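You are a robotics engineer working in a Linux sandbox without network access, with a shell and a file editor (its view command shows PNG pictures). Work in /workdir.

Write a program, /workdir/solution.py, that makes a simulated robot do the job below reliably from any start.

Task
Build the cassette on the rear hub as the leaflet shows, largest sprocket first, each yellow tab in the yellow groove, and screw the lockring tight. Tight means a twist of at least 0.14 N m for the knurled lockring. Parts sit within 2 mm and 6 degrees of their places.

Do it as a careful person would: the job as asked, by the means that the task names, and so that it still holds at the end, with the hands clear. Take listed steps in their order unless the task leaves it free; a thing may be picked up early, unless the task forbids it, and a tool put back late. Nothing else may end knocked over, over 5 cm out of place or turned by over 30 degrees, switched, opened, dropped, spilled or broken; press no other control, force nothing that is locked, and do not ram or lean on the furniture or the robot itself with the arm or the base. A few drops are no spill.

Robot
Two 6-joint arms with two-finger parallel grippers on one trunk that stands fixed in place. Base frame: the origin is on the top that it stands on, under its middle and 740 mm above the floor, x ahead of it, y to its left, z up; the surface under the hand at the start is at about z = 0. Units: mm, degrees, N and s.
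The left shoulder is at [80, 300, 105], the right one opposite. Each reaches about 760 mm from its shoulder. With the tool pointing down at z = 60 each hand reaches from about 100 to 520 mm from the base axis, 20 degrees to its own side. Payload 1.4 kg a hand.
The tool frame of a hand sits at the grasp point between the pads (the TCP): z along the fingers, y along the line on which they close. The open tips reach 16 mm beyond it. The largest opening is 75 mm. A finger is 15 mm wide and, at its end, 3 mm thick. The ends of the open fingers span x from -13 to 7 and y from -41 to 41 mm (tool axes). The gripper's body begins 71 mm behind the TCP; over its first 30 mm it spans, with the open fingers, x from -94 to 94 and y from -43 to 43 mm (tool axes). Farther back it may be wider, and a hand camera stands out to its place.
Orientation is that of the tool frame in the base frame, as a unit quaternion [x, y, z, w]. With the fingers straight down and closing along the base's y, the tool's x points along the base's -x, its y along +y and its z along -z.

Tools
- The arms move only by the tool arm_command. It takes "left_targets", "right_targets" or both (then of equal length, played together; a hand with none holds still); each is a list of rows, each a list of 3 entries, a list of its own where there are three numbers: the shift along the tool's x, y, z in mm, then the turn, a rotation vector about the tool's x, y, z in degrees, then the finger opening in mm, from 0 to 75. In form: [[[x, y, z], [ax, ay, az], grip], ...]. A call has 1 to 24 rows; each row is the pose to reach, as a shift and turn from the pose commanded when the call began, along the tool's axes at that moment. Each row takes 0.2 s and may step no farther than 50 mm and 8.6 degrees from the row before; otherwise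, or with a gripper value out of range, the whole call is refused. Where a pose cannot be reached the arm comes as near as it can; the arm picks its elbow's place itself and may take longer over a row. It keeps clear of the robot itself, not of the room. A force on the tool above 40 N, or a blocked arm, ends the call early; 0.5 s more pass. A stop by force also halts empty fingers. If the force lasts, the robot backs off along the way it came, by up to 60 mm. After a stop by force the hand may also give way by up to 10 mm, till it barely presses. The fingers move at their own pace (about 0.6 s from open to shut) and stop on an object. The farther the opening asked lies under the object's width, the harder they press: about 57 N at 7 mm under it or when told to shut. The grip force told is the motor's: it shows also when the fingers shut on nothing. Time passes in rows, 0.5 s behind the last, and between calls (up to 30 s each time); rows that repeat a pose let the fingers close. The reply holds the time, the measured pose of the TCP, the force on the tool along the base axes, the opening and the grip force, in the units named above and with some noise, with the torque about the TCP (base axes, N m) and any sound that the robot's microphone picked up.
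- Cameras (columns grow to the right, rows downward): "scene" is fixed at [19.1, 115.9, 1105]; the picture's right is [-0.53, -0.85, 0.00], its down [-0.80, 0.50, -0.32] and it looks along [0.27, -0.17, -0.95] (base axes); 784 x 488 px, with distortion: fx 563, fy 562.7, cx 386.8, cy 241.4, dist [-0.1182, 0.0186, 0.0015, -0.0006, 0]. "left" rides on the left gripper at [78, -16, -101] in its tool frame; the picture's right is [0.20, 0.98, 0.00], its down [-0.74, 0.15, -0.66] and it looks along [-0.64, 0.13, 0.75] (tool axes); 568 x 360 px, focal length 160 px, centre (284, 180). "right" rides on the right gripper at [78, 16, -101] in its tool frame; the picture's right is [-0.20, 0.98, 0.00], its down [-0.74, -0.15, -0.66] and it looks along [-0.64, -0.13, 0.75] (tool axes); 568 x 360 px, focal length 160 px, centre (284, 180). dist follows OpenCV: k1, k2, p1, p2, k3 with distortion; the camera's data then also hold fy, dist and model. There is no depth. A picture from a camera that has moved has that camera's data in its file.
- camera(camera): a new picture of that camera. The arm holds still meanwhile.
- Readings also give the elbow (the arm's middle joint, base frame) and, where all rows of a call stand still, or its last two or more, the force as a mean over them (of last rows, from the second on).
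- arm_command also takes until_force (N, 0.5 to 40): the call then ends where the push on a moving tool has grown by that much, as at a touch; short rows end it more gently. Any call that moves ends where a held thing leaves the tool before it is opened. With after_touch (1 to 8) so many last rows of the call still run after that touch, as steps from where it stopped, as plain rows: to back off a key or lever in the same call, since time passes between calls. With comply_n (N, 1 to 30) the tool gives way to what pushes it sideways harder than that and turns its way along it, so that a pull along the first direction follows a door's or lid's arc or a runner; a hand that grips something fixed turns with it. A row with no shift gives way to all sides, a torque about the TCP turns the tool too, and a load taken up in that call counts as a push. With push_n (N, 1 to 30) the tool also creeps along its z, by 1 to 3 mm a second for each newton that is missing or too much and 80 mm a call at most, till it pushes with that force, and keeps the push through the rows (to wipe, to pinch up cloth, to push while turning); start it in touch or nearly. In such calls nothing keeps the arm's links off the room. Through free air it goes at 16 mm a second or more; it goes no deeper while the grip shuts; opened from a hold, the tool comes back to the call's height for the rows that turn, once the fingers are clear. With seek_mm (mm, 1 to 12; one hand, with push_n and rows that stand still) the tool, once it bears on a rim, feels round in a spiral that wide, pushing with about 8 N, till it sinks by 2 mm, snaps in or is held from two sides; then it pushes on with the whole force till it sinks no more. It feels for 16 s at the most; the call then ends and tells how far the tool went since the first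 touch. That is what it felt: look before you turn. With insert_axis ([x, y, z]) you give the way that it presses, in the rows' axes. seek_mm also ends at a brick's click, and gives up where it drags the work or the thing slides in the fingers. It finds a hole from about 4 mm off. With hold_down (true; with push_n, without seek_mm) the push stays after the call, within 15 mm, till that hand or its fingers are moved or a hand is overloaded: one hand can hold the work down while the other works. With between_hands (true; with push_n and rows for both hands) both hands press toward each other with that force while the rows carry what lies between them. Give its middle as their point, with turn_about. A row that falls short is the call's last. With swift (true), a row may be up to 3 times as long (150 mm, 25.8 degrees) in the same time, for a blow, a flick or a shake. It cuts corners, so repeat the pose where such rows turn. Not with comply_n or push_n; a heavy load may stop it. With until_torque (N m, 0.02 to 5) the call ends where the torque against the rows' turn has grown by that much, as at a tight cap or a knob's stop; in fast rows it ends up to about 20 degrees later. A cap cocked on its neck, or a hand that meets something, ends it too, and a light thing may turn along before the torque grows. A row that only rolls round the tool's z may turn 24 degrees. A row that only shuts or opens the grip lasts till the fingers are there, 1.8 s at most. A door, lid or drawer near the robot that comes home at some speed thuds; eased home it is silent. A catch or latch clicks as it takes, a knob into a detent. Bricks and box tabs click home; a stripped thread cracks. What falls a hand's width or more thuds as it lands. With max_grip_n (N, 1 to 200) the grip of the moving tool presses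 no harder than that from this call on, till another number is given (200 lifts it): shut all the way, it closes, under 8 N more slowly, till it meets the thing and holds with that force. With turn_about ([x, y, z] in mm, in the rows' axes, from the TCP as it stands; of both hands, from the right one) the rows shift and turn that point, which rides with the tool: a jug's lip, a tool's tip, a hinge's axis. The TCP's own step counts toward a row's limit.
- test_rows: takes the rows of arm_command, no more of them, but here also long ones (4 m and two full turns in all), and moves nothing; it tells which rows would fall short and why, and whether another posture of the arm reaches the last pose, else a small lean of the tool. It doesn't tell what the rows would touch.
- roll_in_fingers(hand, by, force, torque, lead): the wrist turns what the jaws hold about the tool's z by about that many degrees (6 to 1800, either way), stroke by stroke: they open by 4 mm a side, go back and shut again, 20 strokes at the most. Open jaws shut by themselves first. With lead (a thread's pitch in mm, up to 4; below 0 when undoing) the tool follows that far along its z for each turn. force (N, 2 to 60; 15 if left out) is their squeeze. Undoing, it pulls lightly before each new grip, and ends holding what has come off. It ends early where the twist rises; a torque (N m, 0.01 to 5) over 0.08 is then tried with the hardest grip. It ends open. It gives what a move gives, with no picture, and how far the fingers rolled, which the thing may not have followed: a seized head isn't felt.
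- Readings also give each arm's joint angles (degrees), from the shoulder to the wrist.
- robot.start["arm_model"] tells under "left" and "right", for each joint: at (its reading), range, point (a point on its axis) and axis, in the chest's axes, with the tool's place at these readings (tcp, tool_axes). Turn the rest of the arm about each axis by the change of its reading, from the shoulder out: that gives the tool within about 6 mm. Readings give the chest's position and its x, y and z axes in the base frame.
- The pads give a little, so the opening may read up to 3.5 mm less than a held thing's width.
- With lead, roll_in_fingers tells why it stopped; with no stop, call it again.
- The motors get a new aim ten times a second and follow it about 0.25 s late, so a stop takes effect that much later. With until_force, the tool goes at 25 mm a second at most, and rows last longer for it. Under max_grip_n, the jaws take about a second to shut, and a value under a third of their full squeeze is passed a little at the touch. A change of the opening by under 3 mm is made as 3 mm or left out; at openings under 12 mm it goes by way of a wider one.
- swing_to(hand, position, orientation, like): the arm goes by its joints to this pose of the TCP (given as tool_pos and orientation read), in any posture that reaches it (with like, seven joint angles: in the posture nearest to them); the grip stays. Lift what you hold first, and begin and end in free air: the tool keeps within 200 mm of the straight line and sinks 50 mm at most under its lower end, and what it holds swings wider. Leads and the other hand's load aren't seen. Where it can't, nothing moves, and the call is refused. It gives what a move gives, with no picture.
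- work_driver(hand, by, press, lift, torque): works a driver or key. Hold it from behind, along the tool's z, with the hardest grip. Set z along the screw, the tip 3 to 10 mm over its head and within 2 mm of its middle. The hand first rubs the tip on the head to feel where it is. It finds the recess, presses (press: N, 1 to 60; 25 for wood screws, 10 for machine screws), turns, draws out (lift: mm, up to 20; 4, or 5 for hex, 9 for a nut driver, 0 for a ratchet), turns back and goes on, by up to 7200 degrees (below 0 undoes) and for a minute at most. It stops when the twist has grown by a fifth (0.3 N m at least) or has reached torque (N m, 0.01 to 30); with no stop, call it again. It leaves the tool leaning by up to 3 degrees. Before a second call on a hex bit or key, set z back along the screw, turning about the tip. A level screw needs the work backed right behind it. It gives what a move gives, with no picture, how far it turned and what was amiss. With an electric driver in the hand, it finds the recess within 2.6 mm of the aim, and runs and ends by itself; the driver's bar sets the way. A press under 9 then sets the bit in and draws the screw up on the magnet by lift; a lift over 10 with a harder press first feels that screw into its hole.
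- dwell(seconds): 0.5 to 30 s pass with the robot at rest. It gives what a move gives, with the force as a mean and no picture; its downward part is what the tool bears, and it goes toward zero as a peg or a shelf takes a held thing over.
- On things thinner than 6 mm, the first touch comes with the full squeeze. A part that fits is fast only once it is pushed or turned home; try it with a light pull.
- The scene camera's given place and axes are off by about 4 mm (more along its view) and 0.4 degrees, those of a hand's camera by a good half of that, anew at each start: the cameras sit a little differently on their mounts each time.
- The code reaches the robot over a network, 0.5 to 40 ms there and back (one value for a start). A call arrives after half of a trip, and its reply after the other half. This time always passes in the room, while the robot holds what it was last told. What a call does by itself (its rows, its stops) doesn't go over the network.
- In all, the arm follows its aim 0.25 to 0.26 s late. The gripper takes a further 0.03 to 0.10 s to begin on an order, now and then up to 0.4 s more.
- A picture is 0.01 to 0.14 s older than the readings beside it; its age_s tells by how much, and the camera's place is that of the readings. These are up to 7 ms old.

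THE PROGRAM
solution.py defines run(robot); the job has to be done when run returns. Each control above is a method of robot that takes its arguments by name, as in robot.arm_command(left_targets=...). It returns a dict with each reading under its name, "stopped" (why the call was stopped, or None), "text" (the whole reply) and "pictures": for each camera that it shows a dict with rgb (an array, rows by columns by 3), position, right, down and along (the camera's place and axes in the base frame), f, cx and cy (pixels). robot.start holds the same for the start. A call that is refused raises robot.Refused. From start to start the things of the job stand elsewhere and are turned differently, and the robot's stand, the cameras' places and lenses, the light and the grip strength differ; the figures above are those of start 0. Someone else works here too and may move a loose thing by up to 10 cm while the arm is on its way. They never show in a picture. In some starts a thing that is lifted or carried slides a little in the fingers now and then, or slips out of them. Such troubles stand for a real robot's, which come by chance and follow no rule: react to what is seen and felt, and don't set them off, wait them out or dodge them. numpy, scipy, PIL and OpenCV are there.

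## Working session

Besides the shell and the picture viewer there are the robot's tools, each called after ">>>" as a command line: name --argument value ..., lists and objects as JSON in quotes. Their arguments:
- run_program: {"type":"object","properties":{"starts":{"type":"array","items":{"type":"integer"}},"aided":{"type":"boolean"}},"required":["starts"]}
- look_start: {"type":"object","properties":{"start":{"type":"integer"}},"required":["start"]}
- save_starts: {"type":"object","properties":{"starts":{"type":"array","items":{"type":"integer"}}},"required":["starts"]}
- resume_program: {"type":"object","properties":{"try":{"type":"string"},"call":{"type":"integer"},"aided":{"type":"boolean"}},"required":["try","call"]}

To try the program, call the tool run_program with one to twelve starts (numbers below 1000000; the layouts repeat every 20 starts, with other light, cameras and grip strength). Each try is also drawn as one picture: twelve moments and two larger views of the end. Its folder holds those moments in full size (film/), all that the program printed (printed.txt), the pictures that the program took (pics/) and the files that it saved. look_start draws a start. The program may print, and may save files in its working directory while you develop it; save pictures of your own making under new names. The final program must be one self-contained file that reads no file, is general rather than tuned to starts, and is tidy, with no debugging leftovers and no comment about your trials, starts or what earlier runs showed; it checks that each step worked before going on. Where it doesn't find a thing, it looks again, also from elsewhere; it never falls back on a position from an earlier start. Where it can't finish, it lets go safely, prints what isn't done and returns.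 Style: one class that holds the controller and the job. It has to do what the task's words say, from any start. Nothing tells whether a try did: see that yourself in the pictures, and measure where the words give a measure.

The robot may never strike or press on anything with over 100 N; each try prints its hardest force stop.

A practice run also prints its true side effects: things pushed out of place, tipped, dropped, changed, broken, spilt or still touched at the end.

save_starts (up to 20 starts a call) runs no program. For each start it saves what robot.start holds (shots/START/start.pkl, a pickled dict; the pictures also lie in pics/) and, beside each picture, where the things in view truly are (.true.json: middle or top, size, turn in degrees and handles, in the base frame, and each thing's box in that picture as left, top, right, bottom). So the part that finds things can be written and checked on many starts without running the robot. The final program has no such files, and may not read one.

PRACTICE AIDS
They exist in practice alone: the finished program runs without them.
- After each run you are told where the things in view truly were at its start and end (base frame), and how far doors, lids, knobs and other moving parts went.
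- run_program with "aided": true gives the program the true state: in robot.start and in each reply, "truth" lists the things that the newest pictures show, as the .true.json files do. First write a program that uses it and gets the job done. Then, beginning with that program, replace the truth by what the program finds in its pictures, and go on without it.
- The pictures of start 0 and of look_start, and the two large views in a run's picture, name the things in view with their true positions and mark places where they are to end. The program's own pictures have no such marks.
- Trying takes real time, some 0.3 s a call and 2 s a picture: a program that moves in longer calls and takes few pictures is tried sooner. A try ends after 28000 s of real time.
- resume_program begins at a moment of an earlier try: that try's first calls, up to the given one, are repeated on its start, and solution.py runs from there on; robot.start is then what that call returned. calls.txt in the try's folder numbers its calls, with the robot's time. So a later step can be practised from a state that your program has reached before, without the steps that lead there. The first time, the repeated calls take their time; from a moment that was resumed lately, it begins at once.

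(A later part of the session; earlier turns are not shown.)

```bash
cd /workdir; cat src/dev.py src/dbg.py src/y2.py src/y14.py
```

```text
class Counted:
    def __init__(s,r,n=0): s.r=r; s.n=n; s.start=r.start; s.Refused=r.Refused; s.last=r.start; s.truth={}; s.calls=[]
    def __getattr__(s,k):
        f=getattr(s.r,k)
        def g(**kw):
            s.n+=1
            if s.n>4000: raise RuntimeError('too many calls')
            r=f(**kw)
            if k not in('camera','test_rows'):
                s.last=r
                if 'out of reach' in r['text']: print('  SHORT',s.n,[l for l in r['text'].split('\n') if 'out of reach' in l][0][50:200])
                if r['stopped']: print(' STOP',s.n,r['stopped'].split('): ')[-1][:34],end=';')
            t=r.get('truth')
            if t: s.truth=t
            return r
        return g
def flat(x): return ' '.join('%.1f'%v for v in np.ravel(x))
class Dev(Cassette):
    verbose=0; mute=('start','down','test')
    def __init__(s,robot):
        s.log=[]; s.moves=[]; s.fits=[]; super().__init__(robot)
    def true(s,t):
        T=s.robot.truth; T=T.get('things',[]) if isinstance(T,dict) else T
        T=[x for x in T if x['name'].startswith(truename(t))]
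        if t.kind=='spacer' or t.kind=='lockring': T=sorted(T,key=lambda x:-x['centre'][2])[:1]
        return [(x['centre'],x['yaw'],x['tilt']) for x in T]
    def command(s,arm,aims,**o):
        q=arm.motors; r=super().command(arm,aims,**o); s.moves.append((s.robot.n,arm.side,q,np.array(aims),arm.motors,arm.width,s.robot.last[arm.side+'_ft_force'],arm.torque)); return r
    def note(s,what,a,*m):
        n=s.robot.n
        if what=='picture':
            s.fits=[]; v=m[0]
            s.log.append(dict(n=n,tag='',side=a.side,rgb=v.image.astype(np.uint8),free=v.free>.5,pose0=v.pose,q=a.q,motors=a.motors,offset0=a.offset,mount=a.mount,width=a.width,truth=s.robot.truth,fits=s.fits))
        elif what=='looked':
            s.log[-1].update(pose=m[0].pose,offset=a.offset,held=a.held and a.held.name,hold=a.held and a.hold,things=[(t.name,t.M) for t in s.things],stack=[(t.name,t.seat) for t in s.stack],doubt=np.sqrt(np.diag(s.doubt)))
            if s.verbose: print('  look',n,len(s.log)-1,a.side[0],flat(gap(m[0].pose,s.log[-1]['pose0'])),'|',*['%s %.2f/%.0f'%(k[:3],f['score'],f['surprise']) for k,f in s.fits])
        elif what=='fit': s.fits.append((a.name,{k:v for k,v in vars(m[0]).items()}))
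        elif what=='held':
            s.fits.append(('held',vars(m[0]))); s.fits.append(('slid',vars(m[1])))
        elif what=='candidate':
            if s.verbose>1 and m[1].score>.45: print('   cand',a.name[:3],flat(m[0][:2,3]),'%.2f %.2f'%(m[1].score,m[2]))
        elif what=='plan':
            p=m[0]; print('#%d'%n,a.name[:2],'%s%d,%d'%(p.arm.side[0],p.lean,p.way[1])+' rescue'*(not p.direct)+' slack%.1f'%p.slack*bool(p.slack<6.5),end=';'); s.save('%d'%n)
        elif what=='gripped':
            p=m[0]; s.log[-1]['tag']='grip '+a.name[:3]; print(' g %.1f p%.1f'%(p.arm.width-p.width,m[1]),end=';')
        elif what=='released':
            s.log[-1]['tag']='rel '+a.name[:3]; t=s.true(a); want=140.8+a.seat-(a.thick/2 if a.kind!='lockring' else 5.85)
            print(' rel',len(s.log)-1,'%.2f %.1f'%(m[0].score,m[0].step[2]),'' if t and abs(t[0][0][2]-want)<1.2 else 'TRUE %s want %.1f'%(t,want))
        elif what=='spotted':
            if a.last is not None: print(' spotted',len(s.log)-1,flat(a.M[:3,3]-a.M[:3,2]*a.thick/2),'y%.0f t%.0f'%(yaw_of(a.M)+90,tilt_of(a.M)),s.near(a),end=';')
        elif what=='stroke':
            if m[1] or s.verbose: print(' stroke',m[0],'z%.1f'%a.seat,'T%.2f'%m[1],s.true(a)[:1] if m[1]>.2 or s.verbose else '',end=';')
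        elif what in s.mute: pass
        else: print(' '+what,*[flat(x) if isinstance(x,np.ndarray) else '%.2f'%x if isinstance(x,float) else x for x in (a,*m)],end=';')
    def near(s,t):
        T=s.robot.truth; T=T.get('things',[]) if isinstance(T,dict) else T
        T=sorted([x for x in T if x['name'].startswith(truename(t))],key=lambda x:norm(np.array(x['centre'])-t.M[:3,3]))[:1]
        return [(flat(x['centre']),x['yaw'],x['tilt']) for x in T]
    def check(s,a):
        t=s.true(a)
        if t and abs(t[0][0][2]-(140.8+a.seat-a.thick/2))>1.6: raise Trouble('not seated')
    def dump(s):
        for e in s.log:
            if e['rgb'].ndim==3: e['rgb']=cv2.imencode('.png',e['rgb'])[1]; e['free']=np.packbits(e['free'])
        pickle.dump(dict(log=s.log,moves=s.moves,arms=[{k:v for k,v in vars(a).items() if k!='held'} for a in s.arms]),open('log.pkl','wb'))
    def save(s,tag):
        d={k:x for k,x in vars(s).items() if k not in('robot','log','moves','fits')}
        class P(pickle.Pickler):
            def persistent_id(_,o):
                if isinstance(o,Bag):
                    if id(o) not in ids: ids[id(o)]=len(bags); bags.append(o)
                    return ids[id(o)]
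        ids={};bags=[]
        with open('ck_%s.pkl'%tag,'wb') as f:
            P(f).dump((d,s.robot.n)); k=0
            while k<len(bags): P(f).dump(vars(bags[k])); k+=1
def resume(robot,run,tag,start='*'):
    bags={}
    class U(pickle.Unpickler):
        def persistent_load(_,k): return bags.setdefault(k,Bag())
    with open(glob.glob('/workdir/runs/%03d_start%s/ck_%s.pkl'%(run,start,tag))[0],'rb') as f:
        d,n=U(f).load(); k=0
        while k<len(bags): vars(bags[k]).update(U(f).load()); k+=1
    c=Dev.__new__(Dev); vars(c).update(d); c.robot=Counted(robot,n); c.log=[]; c.moves=[]; c.fits=[]; return c
def loadlog(run,start='*'):
    D=pickle.load(open(glob.glob('/workdir/runs/%03d_start%s/log.pkl'%(run,start))[0],'rb'))
    for e in D['log']: e['rgb']=cv2.imdecode(e['rgb'],1); e['free']=np.unpackbits(e['free']).reshape(360,568)
    return D
import contextlib, sys, traceback
@contextlib.contextmanager
def logged():
    out=sys.stdout; f=sys.stdout=open('log.txt','w',buffering=1)
    try: yield
    except Trouble as e: print('TROUBLE',e)
    except Exception: traceback.print_exc(file=f)
    finally:
        sys.stdout=out; f.close(); print(open('log.txt').read()[-120:])
import pickle, json, glob, time
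np.set_printoptions(suppress=True,linewidth=200,precision=2)
def draw(v,M,mod,sc=4,pad=40,gamma=1,im=None):
    im=cv2.resize((255*(v.image/255)**gamma).astype(np.uint8),None,fx=sc,fy=sc,interpolation=cv2.INTER_CUBIC)
    u0=outline(v,M,mod)[1]; fr=sample(v.free,u0[None])[0]>.99; uv=(u0+.5)*sc-.5
    for u,f in zip(uv.clip(-9999,9999),fr): cv2.circle(im,tuple(int(round(k)) for k in u),1,(255,0,255) if f else (0,120,255),-1)
    a=np.maximum(uv.min(0).astype(int)-pad,0); b=np.maximum(uv.max(0).astype(int)+pad,a+10)
    return im[a[1]:b[1],a[0]:b[0]]
def mont(ims,cols,out='tmp/a.png'):
    H=max(i.shape[0] for i in ims);W=max(i.shape[1] for i in ims)
    ims=[cv2.copyMakeBorder(i,0,H-i.shape[0],0,W-i.shape[1],0) for i in ims]
    while len(ims)%cols: ims.append(ims[0]*0)
    cv2.imwrite(out,np.vstack([np.hstack(ims[i:i+cols]) for i in range(0,len(ims),cols)])[:,:,::-1])
def picfile(p):
    d=json.load(open(p[:-4]+'.json')); d['rgb']=cv2.imread(p)[:,:,::-1].copy(); return d
NAME={28:'twenty eight',26:'twenty six',24:'twenty four',22:'twenty two',20:'twenty tooth',18:'eighteen',16:'sixteen',14:'fourteen',12:'twelve'}
def truename(t): return NAME[int(t.name[:2])] if t.kind=='sprocket' else dict(spacer='cassette spacer',lockring='knurled',hub='rear hub')[t.kind]
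def logview(e):
    im=sharpened(e['rgb'].astype(np.float32))
    return Bag(image=im,log=np.log(cv2.GaussianBlur(im,(0,0),.6)+12),free=e['free'].astype(np.float32),f=159.7,c=np.array([283.5,179.5]),pose=e['pose'])
def model(n): return sprocket(int(n[:2]),4.3 if n[:2]=='12' else 1.8) if n[0].isdigit() else spacer() if n=='spacer' else lockring() if n=='lockring' else hub()
def run(robot):
    with logged():
        c=Dev(Counted(robot))
        try: c.build(); print('DONE')
        finally: c.dump()
import os
class Drop(Dev):
    def mount(s,plan):
        if not s.todo: return Dev.mount(s,plan) if s.mode=='hub' else s.done(plan)
        s.todo=0; arm=plan.arm; part=plan.part; R=s.R
        if s.mode=='hub':
            s.bring(plan); t=R.choice([0,0,8,16]); o=R.normal(size=2)*1.8; s.go(arm,s.over(plan,o[0]+t/6,o[1],3+t/5,t,R.normal()*2),step=4)
        else:
            d=R.normal(size=2)*(30 if s.k%2 else 10); s.go(arm,pose(*d,R.choice([15,60,140]))@s.tool(arm))
        M=s.tool(arm)@arm.hold; s.jaws(arm,arm.width+9); part.last=M; print(' DROP',flat(M[:3,3]),end=';'); raise Trouble('dropped')
    set_on=mount
    def done(s,plan): print(' RECOVERED'); raise StopIteration
def run(robot):
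    k=int(os.getcwd().split('start')[-1]); mode=MODES[k]
    with logged():
        c=(Dev if mode=='lock' else Drop)(Counted(robot)); c.mode=mode; c.R=np.random.default_rng(k)
        try:
            c.find_hub(); c.survey(c.parts,[c.hub.M[:2,3]+d for d in product((-100,10),(-260,-130,130,260))],80)
            if mode=='lock':
                p=c.parts[-1]; p.seat=THREAD_START; c.fit(p)
            for c.k in range(9*(mode!='lock')):
                if c.robot.n>260: break
                p=c.parts[c.k if mode=='hub' else (5*c.k+k)%17]; c.todo=1
                p.seat=THREAD_START if p.kind=='lockring' else (c.stack[-1].seat if c.stack else SHOULDER)+p.thick
                try: c.fit(p)
                except StopIteration: pass
            print('DONE')
        finally: c.dump()
MODES={0:'lock',13:'lock',2:'lock',1:'hub',4:'hub',5:'hub',8:'hub',3:'board',6:'board',9:'board',10:'board',18:'board'}
```

```bash
cd /workdir; sed -n 310,545p src/job.py
```

```text
            return self.doubt.copy(), [each.offset for each in self.arms], [thing.M for thing in self.things]

        def believe(doubt, offsets, poses):
            self.doubt, (self.arms[0].offset, self.arms[1].offset) = doubt.copy(), offsets
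            view.pose = self.tool(arm) @ arm.mount
            for thing, M in zip(self.things, poses):
                thing.M = M

        before, outcomes = beliefs(), []
        for k in range(min(3, len(things)) or 1):
            believe(*before)
            fits = {thing: fit for thing in things[k:] + things[:k] if (fit := self.locate(arm, view, thing))}
            outcomes.append((sum(fit.score - fit.surprise / 100 for fit in fits.values()), [*fits], beliefs()))
            if len(fits) > .6 * len(things):
                break
        _, found, after = max(outcomes, key=lambda outcome: outcome[0])
        believe(*after)
        return found

    def see_held(self, arm, view):
        """Find the held part between the fingers, also if it has slid."""
        guess, edges, axes = inv(arm.mount) @ arm.hold, arm.held.edges, np.kron(np.eye(2), arm.hold[:3, :3])
        fit, slid = (search(view, guess, edges, axes.T @ cov @ axes) for cov in (spread(.7, .3, .7, 1, 2, 1), spread(4, 1, 4, 3, 8, 5)))
        self.note('held', arm.held, fit, slid)
        fit = slid if slid.score > fit.score + .06 else fit
        arm.hold, view.hold_score = arm.mount @ fit.M, fit.score
        rim, bore = (apply(fit.M, circle(r, 24, z=-arm.held.thick / 2)[:, :3]) for r in (arm.held.radius + 1, 16))
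        view.free[patch(view, rim, 2) & (~patch(view, bore, -1) | (arm.held.kind == 'lockring'))] = 0

    def spot(self, arm, view, things):
        """Search the whole picture for those of these things whose place is not known. A part that has been
        seen before may have fallen since, and then lies lower or aslant."""
        found, lost = [], [thing for thing in things if thing.M is None]
        for thing in {thing.name: thing for thing in lost}.values():
            far = 550 if thing is self.hub else self.hub.M[0, 3] + 150 - thing.radius * (thing.last is None)
            for M in candidates(view, thing, 7 if thing.kind == 'spacer' else 3, far):
                fit = identify(view, thing, M, 1 if view.found else 3)
                found.append((fit.score, thing.name, fit, True))
                if thing.last is not None and thing is not self.hub and fit.score < .9 and self.is_vacant(thing, M):
                    fit = max((identify(view, thing, T, 2.5) for T in fallen(view, thing, M)), key=lambda fit: fit.score)
                    found.append((fit.score - .04, thing.name, fit, False))
                self.note('candidate', thing, M, found[-1][2], 0)
        for merit, name, fit, level in sorted(found, key=lambda entry: -entry[0]):
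            thing, M = next((thing for thing in lost if thing.name == name and thing.M is None), None), view.pose @ fit.M
            if thing and merit > .56 and self.is_vacant(thing, M):
                if level and (thing.last is None or tilt_of(M) < 2.5 and abs(M[2, 3] - thing.rest) < 3):
                    self.put(thing, pose(*M[:2, 3], thing.rest, az=yaw_of(M)), 50, 50, .15, .1, .1, 20)
                else:
                    self.put(thing, M, 50, 50, 4, 6, 6, 20)
                if self.locate(arm, view, thing, fit.M):
                    view.found.append(thing)
                    thing.home = thing.M if thing.home is None else thing.home
                    self.note('spotted', thing)
                else:
                    thing.M = None

    def is_vacant(self, thing, M):
        """Whether no known thing is at this place. A fallen part may overlap another."""
        others = [other for other in self.things if other.M is not None]
        return all(norm(other.M[:2, 3] - M[:2, 3]) > (.8 * max(other.radius, thing.radius) if thing.last is None else 10) for other in others)

    def spot_on_hub(self, view, part, least):
        """Search for the part on the hub: in its place, where it joins the stack, stuck above it, or askew on top."""
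        self.put(part, self.hub.M @ pose(z=part.seat), .2, .2, .2, .1, .1, 1, like=self.hub)
        fit = search(view, inv(view.pose) @ part.M, self.in_sight(view, part), spread(.4, .4, 2, 1, 1, 1.5))
        self.note('released', part, fit)
        if fit.score < .65:
            guesses = [pose(z=z) for z in np.arange(part.seat + 5, part.thick, 5)]
            guesses += [pose(az=a) @ pose(t / 4, z=max(part.seat, part.thick) - t / 12, ay=t) @ pose(az=-a)
                        for t in (4, 14, 24, 34) for a in range(0, 360, 45)]
            other = max((identify(view, part, self.hub.M @ M, 2.5) for M in guesses), key=lambda fit: fit.score)
            self.note('other', other.score, six(inv(self.hub.M) @ view.pose @ other.M))
            fit = other if other.score > max(fit.score, .5) else fit
        off = gap(view.pose @ fit.M, part.M)
        if fit.score < least:
            part.M = None
        elif norm(off[:2]) < 1.2 and off[2] < 1.8 and norm(off[3:5]) < 4:
            self.stack.append(part)
        else:
            self.put(part, view.pose @ fit.M, 1, 1, 1, 2, 2, 2, like=self.hub)

    def peer(self, x, y, height, other=False):
        """Look at a place with the hand on that side, or with the other one."""
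        arm, idle = self.arms[::1 if (y > 0) != other else -1]
        goal = self.post(arm, x, y, height)
        self.park(idle)
        self.jaws(arm, 75)
        self.travel(arm, goal if self.clearance(goal) > 25 else raised(goal, CRUISE))
        return arm, self.look(arm)

    def survey(self, wanted, places, height):
        """Look from one place after another until all these things are found."""
        for x, y in places:
            if any(thing.M is None for thing in wanted):
                self.spot(*self.peer(x, y, height), wanted)

    def find_hub(self):
        self.survey([self.hub], product((300, 230, 370), (-130, 130, -10, -280, 280)), CRUISE)
        if self.hub.M is None:
            raise Trouble('the hub was not found')
        for part in self.stack:
            self.put(part, self.hub.M @ pose(z=part.seat), .2, .2, .2, .1, .1, 1, like=self.hub)

    def find(self, part):
        """Look for the part where it was last seen, and then all over the board."""
        hub = self.hub.M[:2, 3]
        last = hub if part.last is None else part.last[:2, 3]
        for other in (False, True):
            if part.M is None and norm(last - hub) < 60:
                self.spot_on_hub(self.peer(*hub, CRUISE, other)[1], part, .53)
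        self.survey([part], [last + step for step in ((-40, 0), (-20, 70), (-20, -70), (-110, 0))], 80)
        self.survey([part], [hub + step for step in product((30, -100), (-130, 130, -280, 280))], 80)
        if part.M is None:
            raise Trouble('it was not found')

    # Picking up.

    def grips(self, part):
        """The ways to take the part, with their costs. A part that is too wide for the jaws is taken between a tooth
        of its bore and its rim, with the fingertips hardly showing below it."""
        wide, keyed = part.radius > 36, part.kind == 'sprocket'
        width, tilt = (part.radius - 16, 20) if wide else (2 * part.radius, 14 if part.thick < 4 else 10 * keyed)
        full = part.thick + (1.6 if wide else 2.5 if part.thick < 4 else .5 if keyed else -.5)
        turns = range(-140, 181, 40) if wide else range(-170, 181, 10) if keyed else range(-40, 41, 10)

        def grip(yaw, side, lean, depth):
            h, slope = depth - part.thick / 2, np.tan(np.radians(lean))
            return pose(az=yaw) @ hand(lean, (min(h / slope, 11.5) - h * slope) / 2, side * (part.radius + 16) / 2, -depth)

        for arm, turn, side, lean in product(self.arms, turns, (1, -1) if wide else (0,), (10, *range(14, 43, 2))):
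            to_part, to_hub = (bearing(arm.points[0] - thing.M[:3, 3]) for thing in (part, self.hub))
            to_hub = wrap(to_hub - yaw_of(self.hub.M))
            if keyed:
                yaw = at_hub = turn + 90 * side
                dip = min((-100, -62, -20, 20, 62, 100), key=lambda a: abs(a - turn))
            else:
                yaw, at_hub, dip = turn - yaw_of(part.M) + (yaw_of(self.hub.M) if part.kind == 'spacer' else to_part), to_hub, to_hub
            tips = apply(part.M @ grip(yaw, side, lean, full) @ TIP, [(0, -width / 2, 0), (0, width / 2, 0)])
            depth = full - np.clip(BOARD - tips[:, 2].min(), 0, full - part.thick + .3)
            askew = abs(wrap(yaw + yaw_of(part.M) - to_part)) + abs(wrap(at_hub - to_hub))
            cost = abs(lean - 14) + .05 * askew + .02 * norm(arm.points[0] - part.M[:3, 3]) + 3 * part.tried.count((arm, turn, side))
            cost += 3 * (full - depth) + keyed * min(((turn - dip) / 15) ** 2 + (dip / 45) ** 2, 6)
            direct = depth > 2 + .9 * wide and (abs(turn) <= (100 if wide else 60))
            yield Bag(arm=arm, part=part, wide=wide, width=width, tilt=tilt, below=depth - part.thick, turn=dip, direct=direct,
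                      frame=pose(az=yaw - at_hub + dip), grip=grip(yaw, side, lean, depth), cost=cost, way=(arm, turn, side), lean=lean)

    def plan(self, part):
        """The cheapest grip that has room and can put the part on the hub, or else back on its rest."""
        plans = sorted(self.grips(part), key=lambda plan: plan.cost)
        for direct, plan in product((True, False), plans):
            if plan.direct >= direct and self.has_room(plan) and self.reaches(plan.arm, part.M @ plan.grip, elbow=8):
                goals = [self.top(plan) @ pose(z=z, ay=t) @ inv(plan.frame) @ plan.grip for z, t in ((0, 8 * plan.wide), (12, plan.tilt))]
                if (self.reaches(plan.arm, *goals) if direct else self.resting(plan.arm, part, plan.grip) is not None) and self.allowed(plan):
                    plan.direct = direct
                    part.tried.append(plan.way)
                    return plan
        self.lose(part)
        raise Trouble('no grip reaches it')

    def resting(self, arm, part, grip):
        """The part's pose on its rest, turned no more than this arm and grip need; None if out of reach."""
        for turn in sorted(range(-160, 181, 20), key=abs):
            place = part.home @ pose(az=turn)
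            if self.reaches(arm, place @ grip) and self.clearance(place @ grip) > 5:
                return place

    def reaches(self, arm, *goals, elbow=0):
        return all(solve(arm, goal, arm.rest, MARGIN + np.eye(6)[2] * elbow)[1] < .5 for goal in goals)

    def allowed(self, plan):
        """Whether the robot lets the hand come this near to its own body."""
        arm, goal = plan.arm, plan.part.M @ plan.grip
        inwards = (arm.points[0] - goal[:3, 3]) * [1, 1, 0]
        goals = raised(self.tool(arm), CRUISE), raised(goal, CRUISE), pose(*8 * inwards / norm(inwards) - [0, 0, 5]) @ goal
        origin = inv(forward(arm, arm.aim)[0])
        rows = [six(origin @ forward(arm, solve(arm, goal, arm.rest, offset=arm.offset)[0])[0]).tolist() for goal in goals]
        return 'row 3' not in self.robot.test_rows(**{arm.side + '_targets': [[row[:3], row[3:], 60] for row in rows]})['text']

    def has_room(self, plan):
        """Whether the hand fits there; notes how far the jaws may open. On the hub, a finger has to go beside the axle."""
        tool, high = plan.part.M @ plan.grip, self.on_hub(plan.part)
        if self.clearance(tool) < 5 and not high or norm((tool @ plan.arm.mount)[:2, 3] - plan.arm.points[0, :2]) < 105:
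            return False
        solids = [(other.M, 0, other.radius + 2, 1) for other in self.parts if other is not plan.part and other.M is not None and (high or other not in self.stack)]
        solids += [(self.hub.M, 0, 9, 8.5), (self.hub.M, 14.3, 17.6, 0), (self.hub.M, 0, 17.6, -5)]
        for plan.slack in np.arange(6.5, 1 if high else 6, -.5):
            points = [(x, side * (plan.width / 2 + plan.slack + y), z) for side in (-1, 1) for z, back, thick in ((15, -5.6, 2.5), (5, -12, 3.6))
                      for x in np.linspace(back, 7, 5) for y in (0, thick)]
            for M, inner, outer, top in solids:
                x, y, z = apply(inv(M) @ tool, points).T
                if ((inner < np.hypot(x, y)) & (np.hypot(x, y) < outer) & (z < top)).any():
                    break
            else:
                return True
        return False

    def below(self, plan, hold):
        """How far the fingertip that is nearer to the part's middle stands out under it."""
        tips = apply(inv(hold), [finger_corners(plan.width, side)[0] for side in (-1, 1)])
        return -plan.part.thick - (tips[norm(tips[:, :2], axis=1).argmin(), 2] if plan.wide else tips[:, 2].mean())

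    def watch(self, arm, part):
        """Look at a part that should be in plain sight, and tell how far the fingers reach under it."""
        if not any(part in self.look(arm, part).found for _ in range(2)):
            self.lose(part)
            raise Trouble('it was not where it had been seen')
        return inv(self.tool(arm)) @ part.M

    def pick(self, plan):
        arm, part, within = plan.arm, plan.part, .6 if plan.wide else 1
        opening, close = plan.width + 2 * plan.slack, min(1.6, plan.slack / 4)
        self.park(self.arms[arm is self.arms[0]])
        arm.grip = min(75, opening)
        self.travel(arm, part.M @ pose(z=30 if self.on_hub(part) else 50) @ plan.grip)
        for height, step in (10, 20), (0, 4):
            self.watch(arm, part)
            self.go(arm, part.M @ pose(z=height) @ plan.grip, step=step)
            if height and self.on_hub(part):
                self.watch(arm, part)
                self.settle(arm, part.M @ pose(z=5), inv(plan.grip), (close, close, 2, 1, 1, 2.5))
        for _ in range(4):
            self.watch(arm, part)
            self.settle(arm, part.M, inv(plan.grip), (close, close, within / 2, 1, 1, 2.5))
            self.jaws(arm, plan.width - 10)
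            self.loosen(part, 1.5, 1.5, .25, .7, .7, 2)
            if tilt_of(part.M) > 2:
                self.loosen(part, 0, 0, 1, 2, 2, 0)
            hold = self.watch(arm, part)
            self.note('gripped', part, plan, self.below(plan, hold))
            if abs(arm.width - plan.width + 1) < 3.5 and abs(self.below(plan, hold) - plan.below) < within:
                arm.held, arm.hold, arm.held_width, part.M = part, hold, arm.width, None
                return self.go(arm, pose(z=15) @ self.tool(arm), step=5)
            self.jaws(arm, opening)
            self.loosen(part, 1, 1, .25, .3, .3, 1)
        raise Trouble('the grip was not good')
```

```bash
cd /workdir; head -c 3500 runs/053_start2/log.txt; echo; echo ----; head -c 1500 runs/053_start0/log.txt; echo; echo ---; head -c 1500 runs/053_start13/log.txt; ls runs/053_start2 | head; ls -la runs/053_start2/log.pkl
```

```text
#40 lo r14,10; g -2.0 p-0.4; rel 17 0.97 -0.0 TRUE [] want 149.8
 strokes 84 16; stroke 1848 z9.2 T-0.07 ; stroke 1932 z8.9 T-0.04 ; stroke 2016 z8.6 T-0.12 ; stroke 2100 z8.5 T-0.05 ; STOP 262 the torque grew by the amount aske; stroke 2184 z8.3 T-0.21 ; STOP 272 the torque grew by the amount aske; stroke 2268 z8.3 T-0.18 ; STOP 282 the torque grew by the amount aske; stroke 2352 z8.3 T-0.16 ; STOP 291 the torque grew by the amount aske; stroke 2436 z8.3 T-0.06 ; STOP 300 the torque grew by the amount aske; stroke 2520 z8.4 T-0.08 ; STOP 309 the torque grew by the amount aske; stroke 2604 z8.3 T-0.21 ; STOP 322 the torque grew by the amount aske; stroke 2688 z8.3 T-0.01 ; STOP 331 the torque grew by the amount aske; stroke 2772 z8.3 T-0.08 ; STOP 340 the torque grew by the amount aske; stroke 2856 z8.3 T-0.15 ; STOP 349 the torque grew by the amount aske; stroke 2940 z8.3 T-0.06 ; STOP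 361 the torque grew by the amount aske; stroke 3024 z8.3 T-0.16 ; STOP 370 the torque grew by the amount aske; stroke 3108 z8.3 T-0.14 ; STOP 379 the torque grew by the amount aske; stroke 3192 z8.3 T-0.08 ; STOP 388 the torque grew by the amount aske; stroke 3276 z8.3 T-0.20 ; STOP 400 the torque grew by the amount aske; stroke 3360 z8.3 T-0.10 ; STOP 409 the torque grew by the amount aske; stroke 3444 z8.3 T-0.11 ; STOP 424 the torque grew by the amount aske; stroke 3528 z8.3 T-0.07 ; STOP 436 the torque grew by the amount aske; stroke 3612 z8.3 T-0.14 ; STOP 448 the torque grew by the amount aske; stroke 3696 z8.3 T-0.09 ; STOP 462 the torque grew by the amount aske; stroke 3780 z8.3 T-0.21 ; STOP 474 the torque grew by the amount aske; stroke 3864 z8.3 T-0.06 ; STOP 483 the torque grew by the amount aske; stroke 3948 z8.3 T-0.21 ; STOP 492 the torque grew by the amount aske; stroke 4032 z8.3 T-0.08 ; STOP 501 the torque grew by the amount aske; stroke 4116 z8.3 T-0.18 ; STOP 510 the torque grew by the amount aske; stroke 4200 z8.3 T0.04 ; STOP 519 the torque grew by the amount aske; stroke 4284 z8.3 T-0.17 ; STOP 528 the torque grew by the amount aske;lockring: it did not get tight
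 strokes 84 14; stroke 0 z8.3 T0.02 ; stroke 84 z8.3 T-0.02 ; STOP 549 the torque grew by the amount aske; stroke 168 z8.3 T-0.20 ; STOP 560 the torque grew by the amount aske; stroke 252 z8.3 T-0.20 ; STOP 579 the torque grew by the amount aske; stroke 336 z8.3 T-0.03 ; STOP 588 the torque grew by the amount aske; stroke 420 z8.3 T-0.14 ; STOP 597 the torque grew by the amount aske; stroke 504 z8.3 T-0.14 ; STOP 606 the torque grew by the amount aske; stroke 588 z8.3 T-0.14 ; STOP 615 the torque grew by the amount aske; stroke 672 z8.3 T-0.10 ; STOP 627 the torque grew by the amount aske; stroke 756 z8.3 T-0.05 ; STOP 636 the torque grew by the amount aske; stroke 840 z8.3 T-0.16 ; STOP 648 the torque grew by the amount aske; stroke 924 z8.3 T-0.12 ; STOP 657 the torque grew by the amount aske; stroke 1008 z8.3 T-0.11 ; STOP 668 the torque grew by the amount aske; stroke 1092 z8.3 T-0.12 ; STOP 679 the torque grew by the amount aske; stroke 1176 z8.3 T-0.14 ; STOP 704 the torque grew by the amount aske; stroke 1260 z8.3 T-0.06 ; STOP 713 the torque grew by the amount aske; stroke 1344 z8.3 T-0.25 ; STOP 722 the torque grew by the amount aske; stroke 1428 z8.3 T-0.17 ; STOP 731 the torque grew by the amount aske; stroke 1512 z8.3 T-0.13 ; STOP 740 the torque grew by the amount aske; stroke 1596 z8.3 T-0.18 ; STOP 749 the torque grew by the amount aske; stroke 1680 z8.3 T-0
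----
#29 lo r14,0; g -1.5 p-0.6; rel 14 0.96 -0.7 TRUE [] want 149.8
 strokes 84 14; stroke 2016 z9.1 T-0.02 ; stroke 2100 z8.9 T0.06 ; STOP 212 the torque grew by the amount aske; stroke 2184 z8.8 T0.21 []; STOP 221 the torque grew by the amount aske; stroke 2268 z8.8 T0.22 []; STOP 230 the torque grew by the amount aske; stroke 2352 z8.7 T0.27 []; STOP 239 the torque grew by the amount aske; stroke 2436 z8.7 T0.39 [];DONE

---
#28 lo r14,-40; g -1.0 p0.2; rel 14 0.91 -0.2 
 strokes 84 14; stroke 2100 z9.2 T0.06 ; STOP 204 the torque grew by the amount aske; stroke 2184 z9.0 T0.30 [([300.0, -180.0, 144.0], -14.0, 0)];DONE
calls.txt
ck_40.pkl
film
film.png
log.pkl
log.txt
pics
printed.txt
solution.py
-rw-r--r-- 1 agent agent 160004168 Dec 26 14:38 runs/053_start2/log.pkl
```

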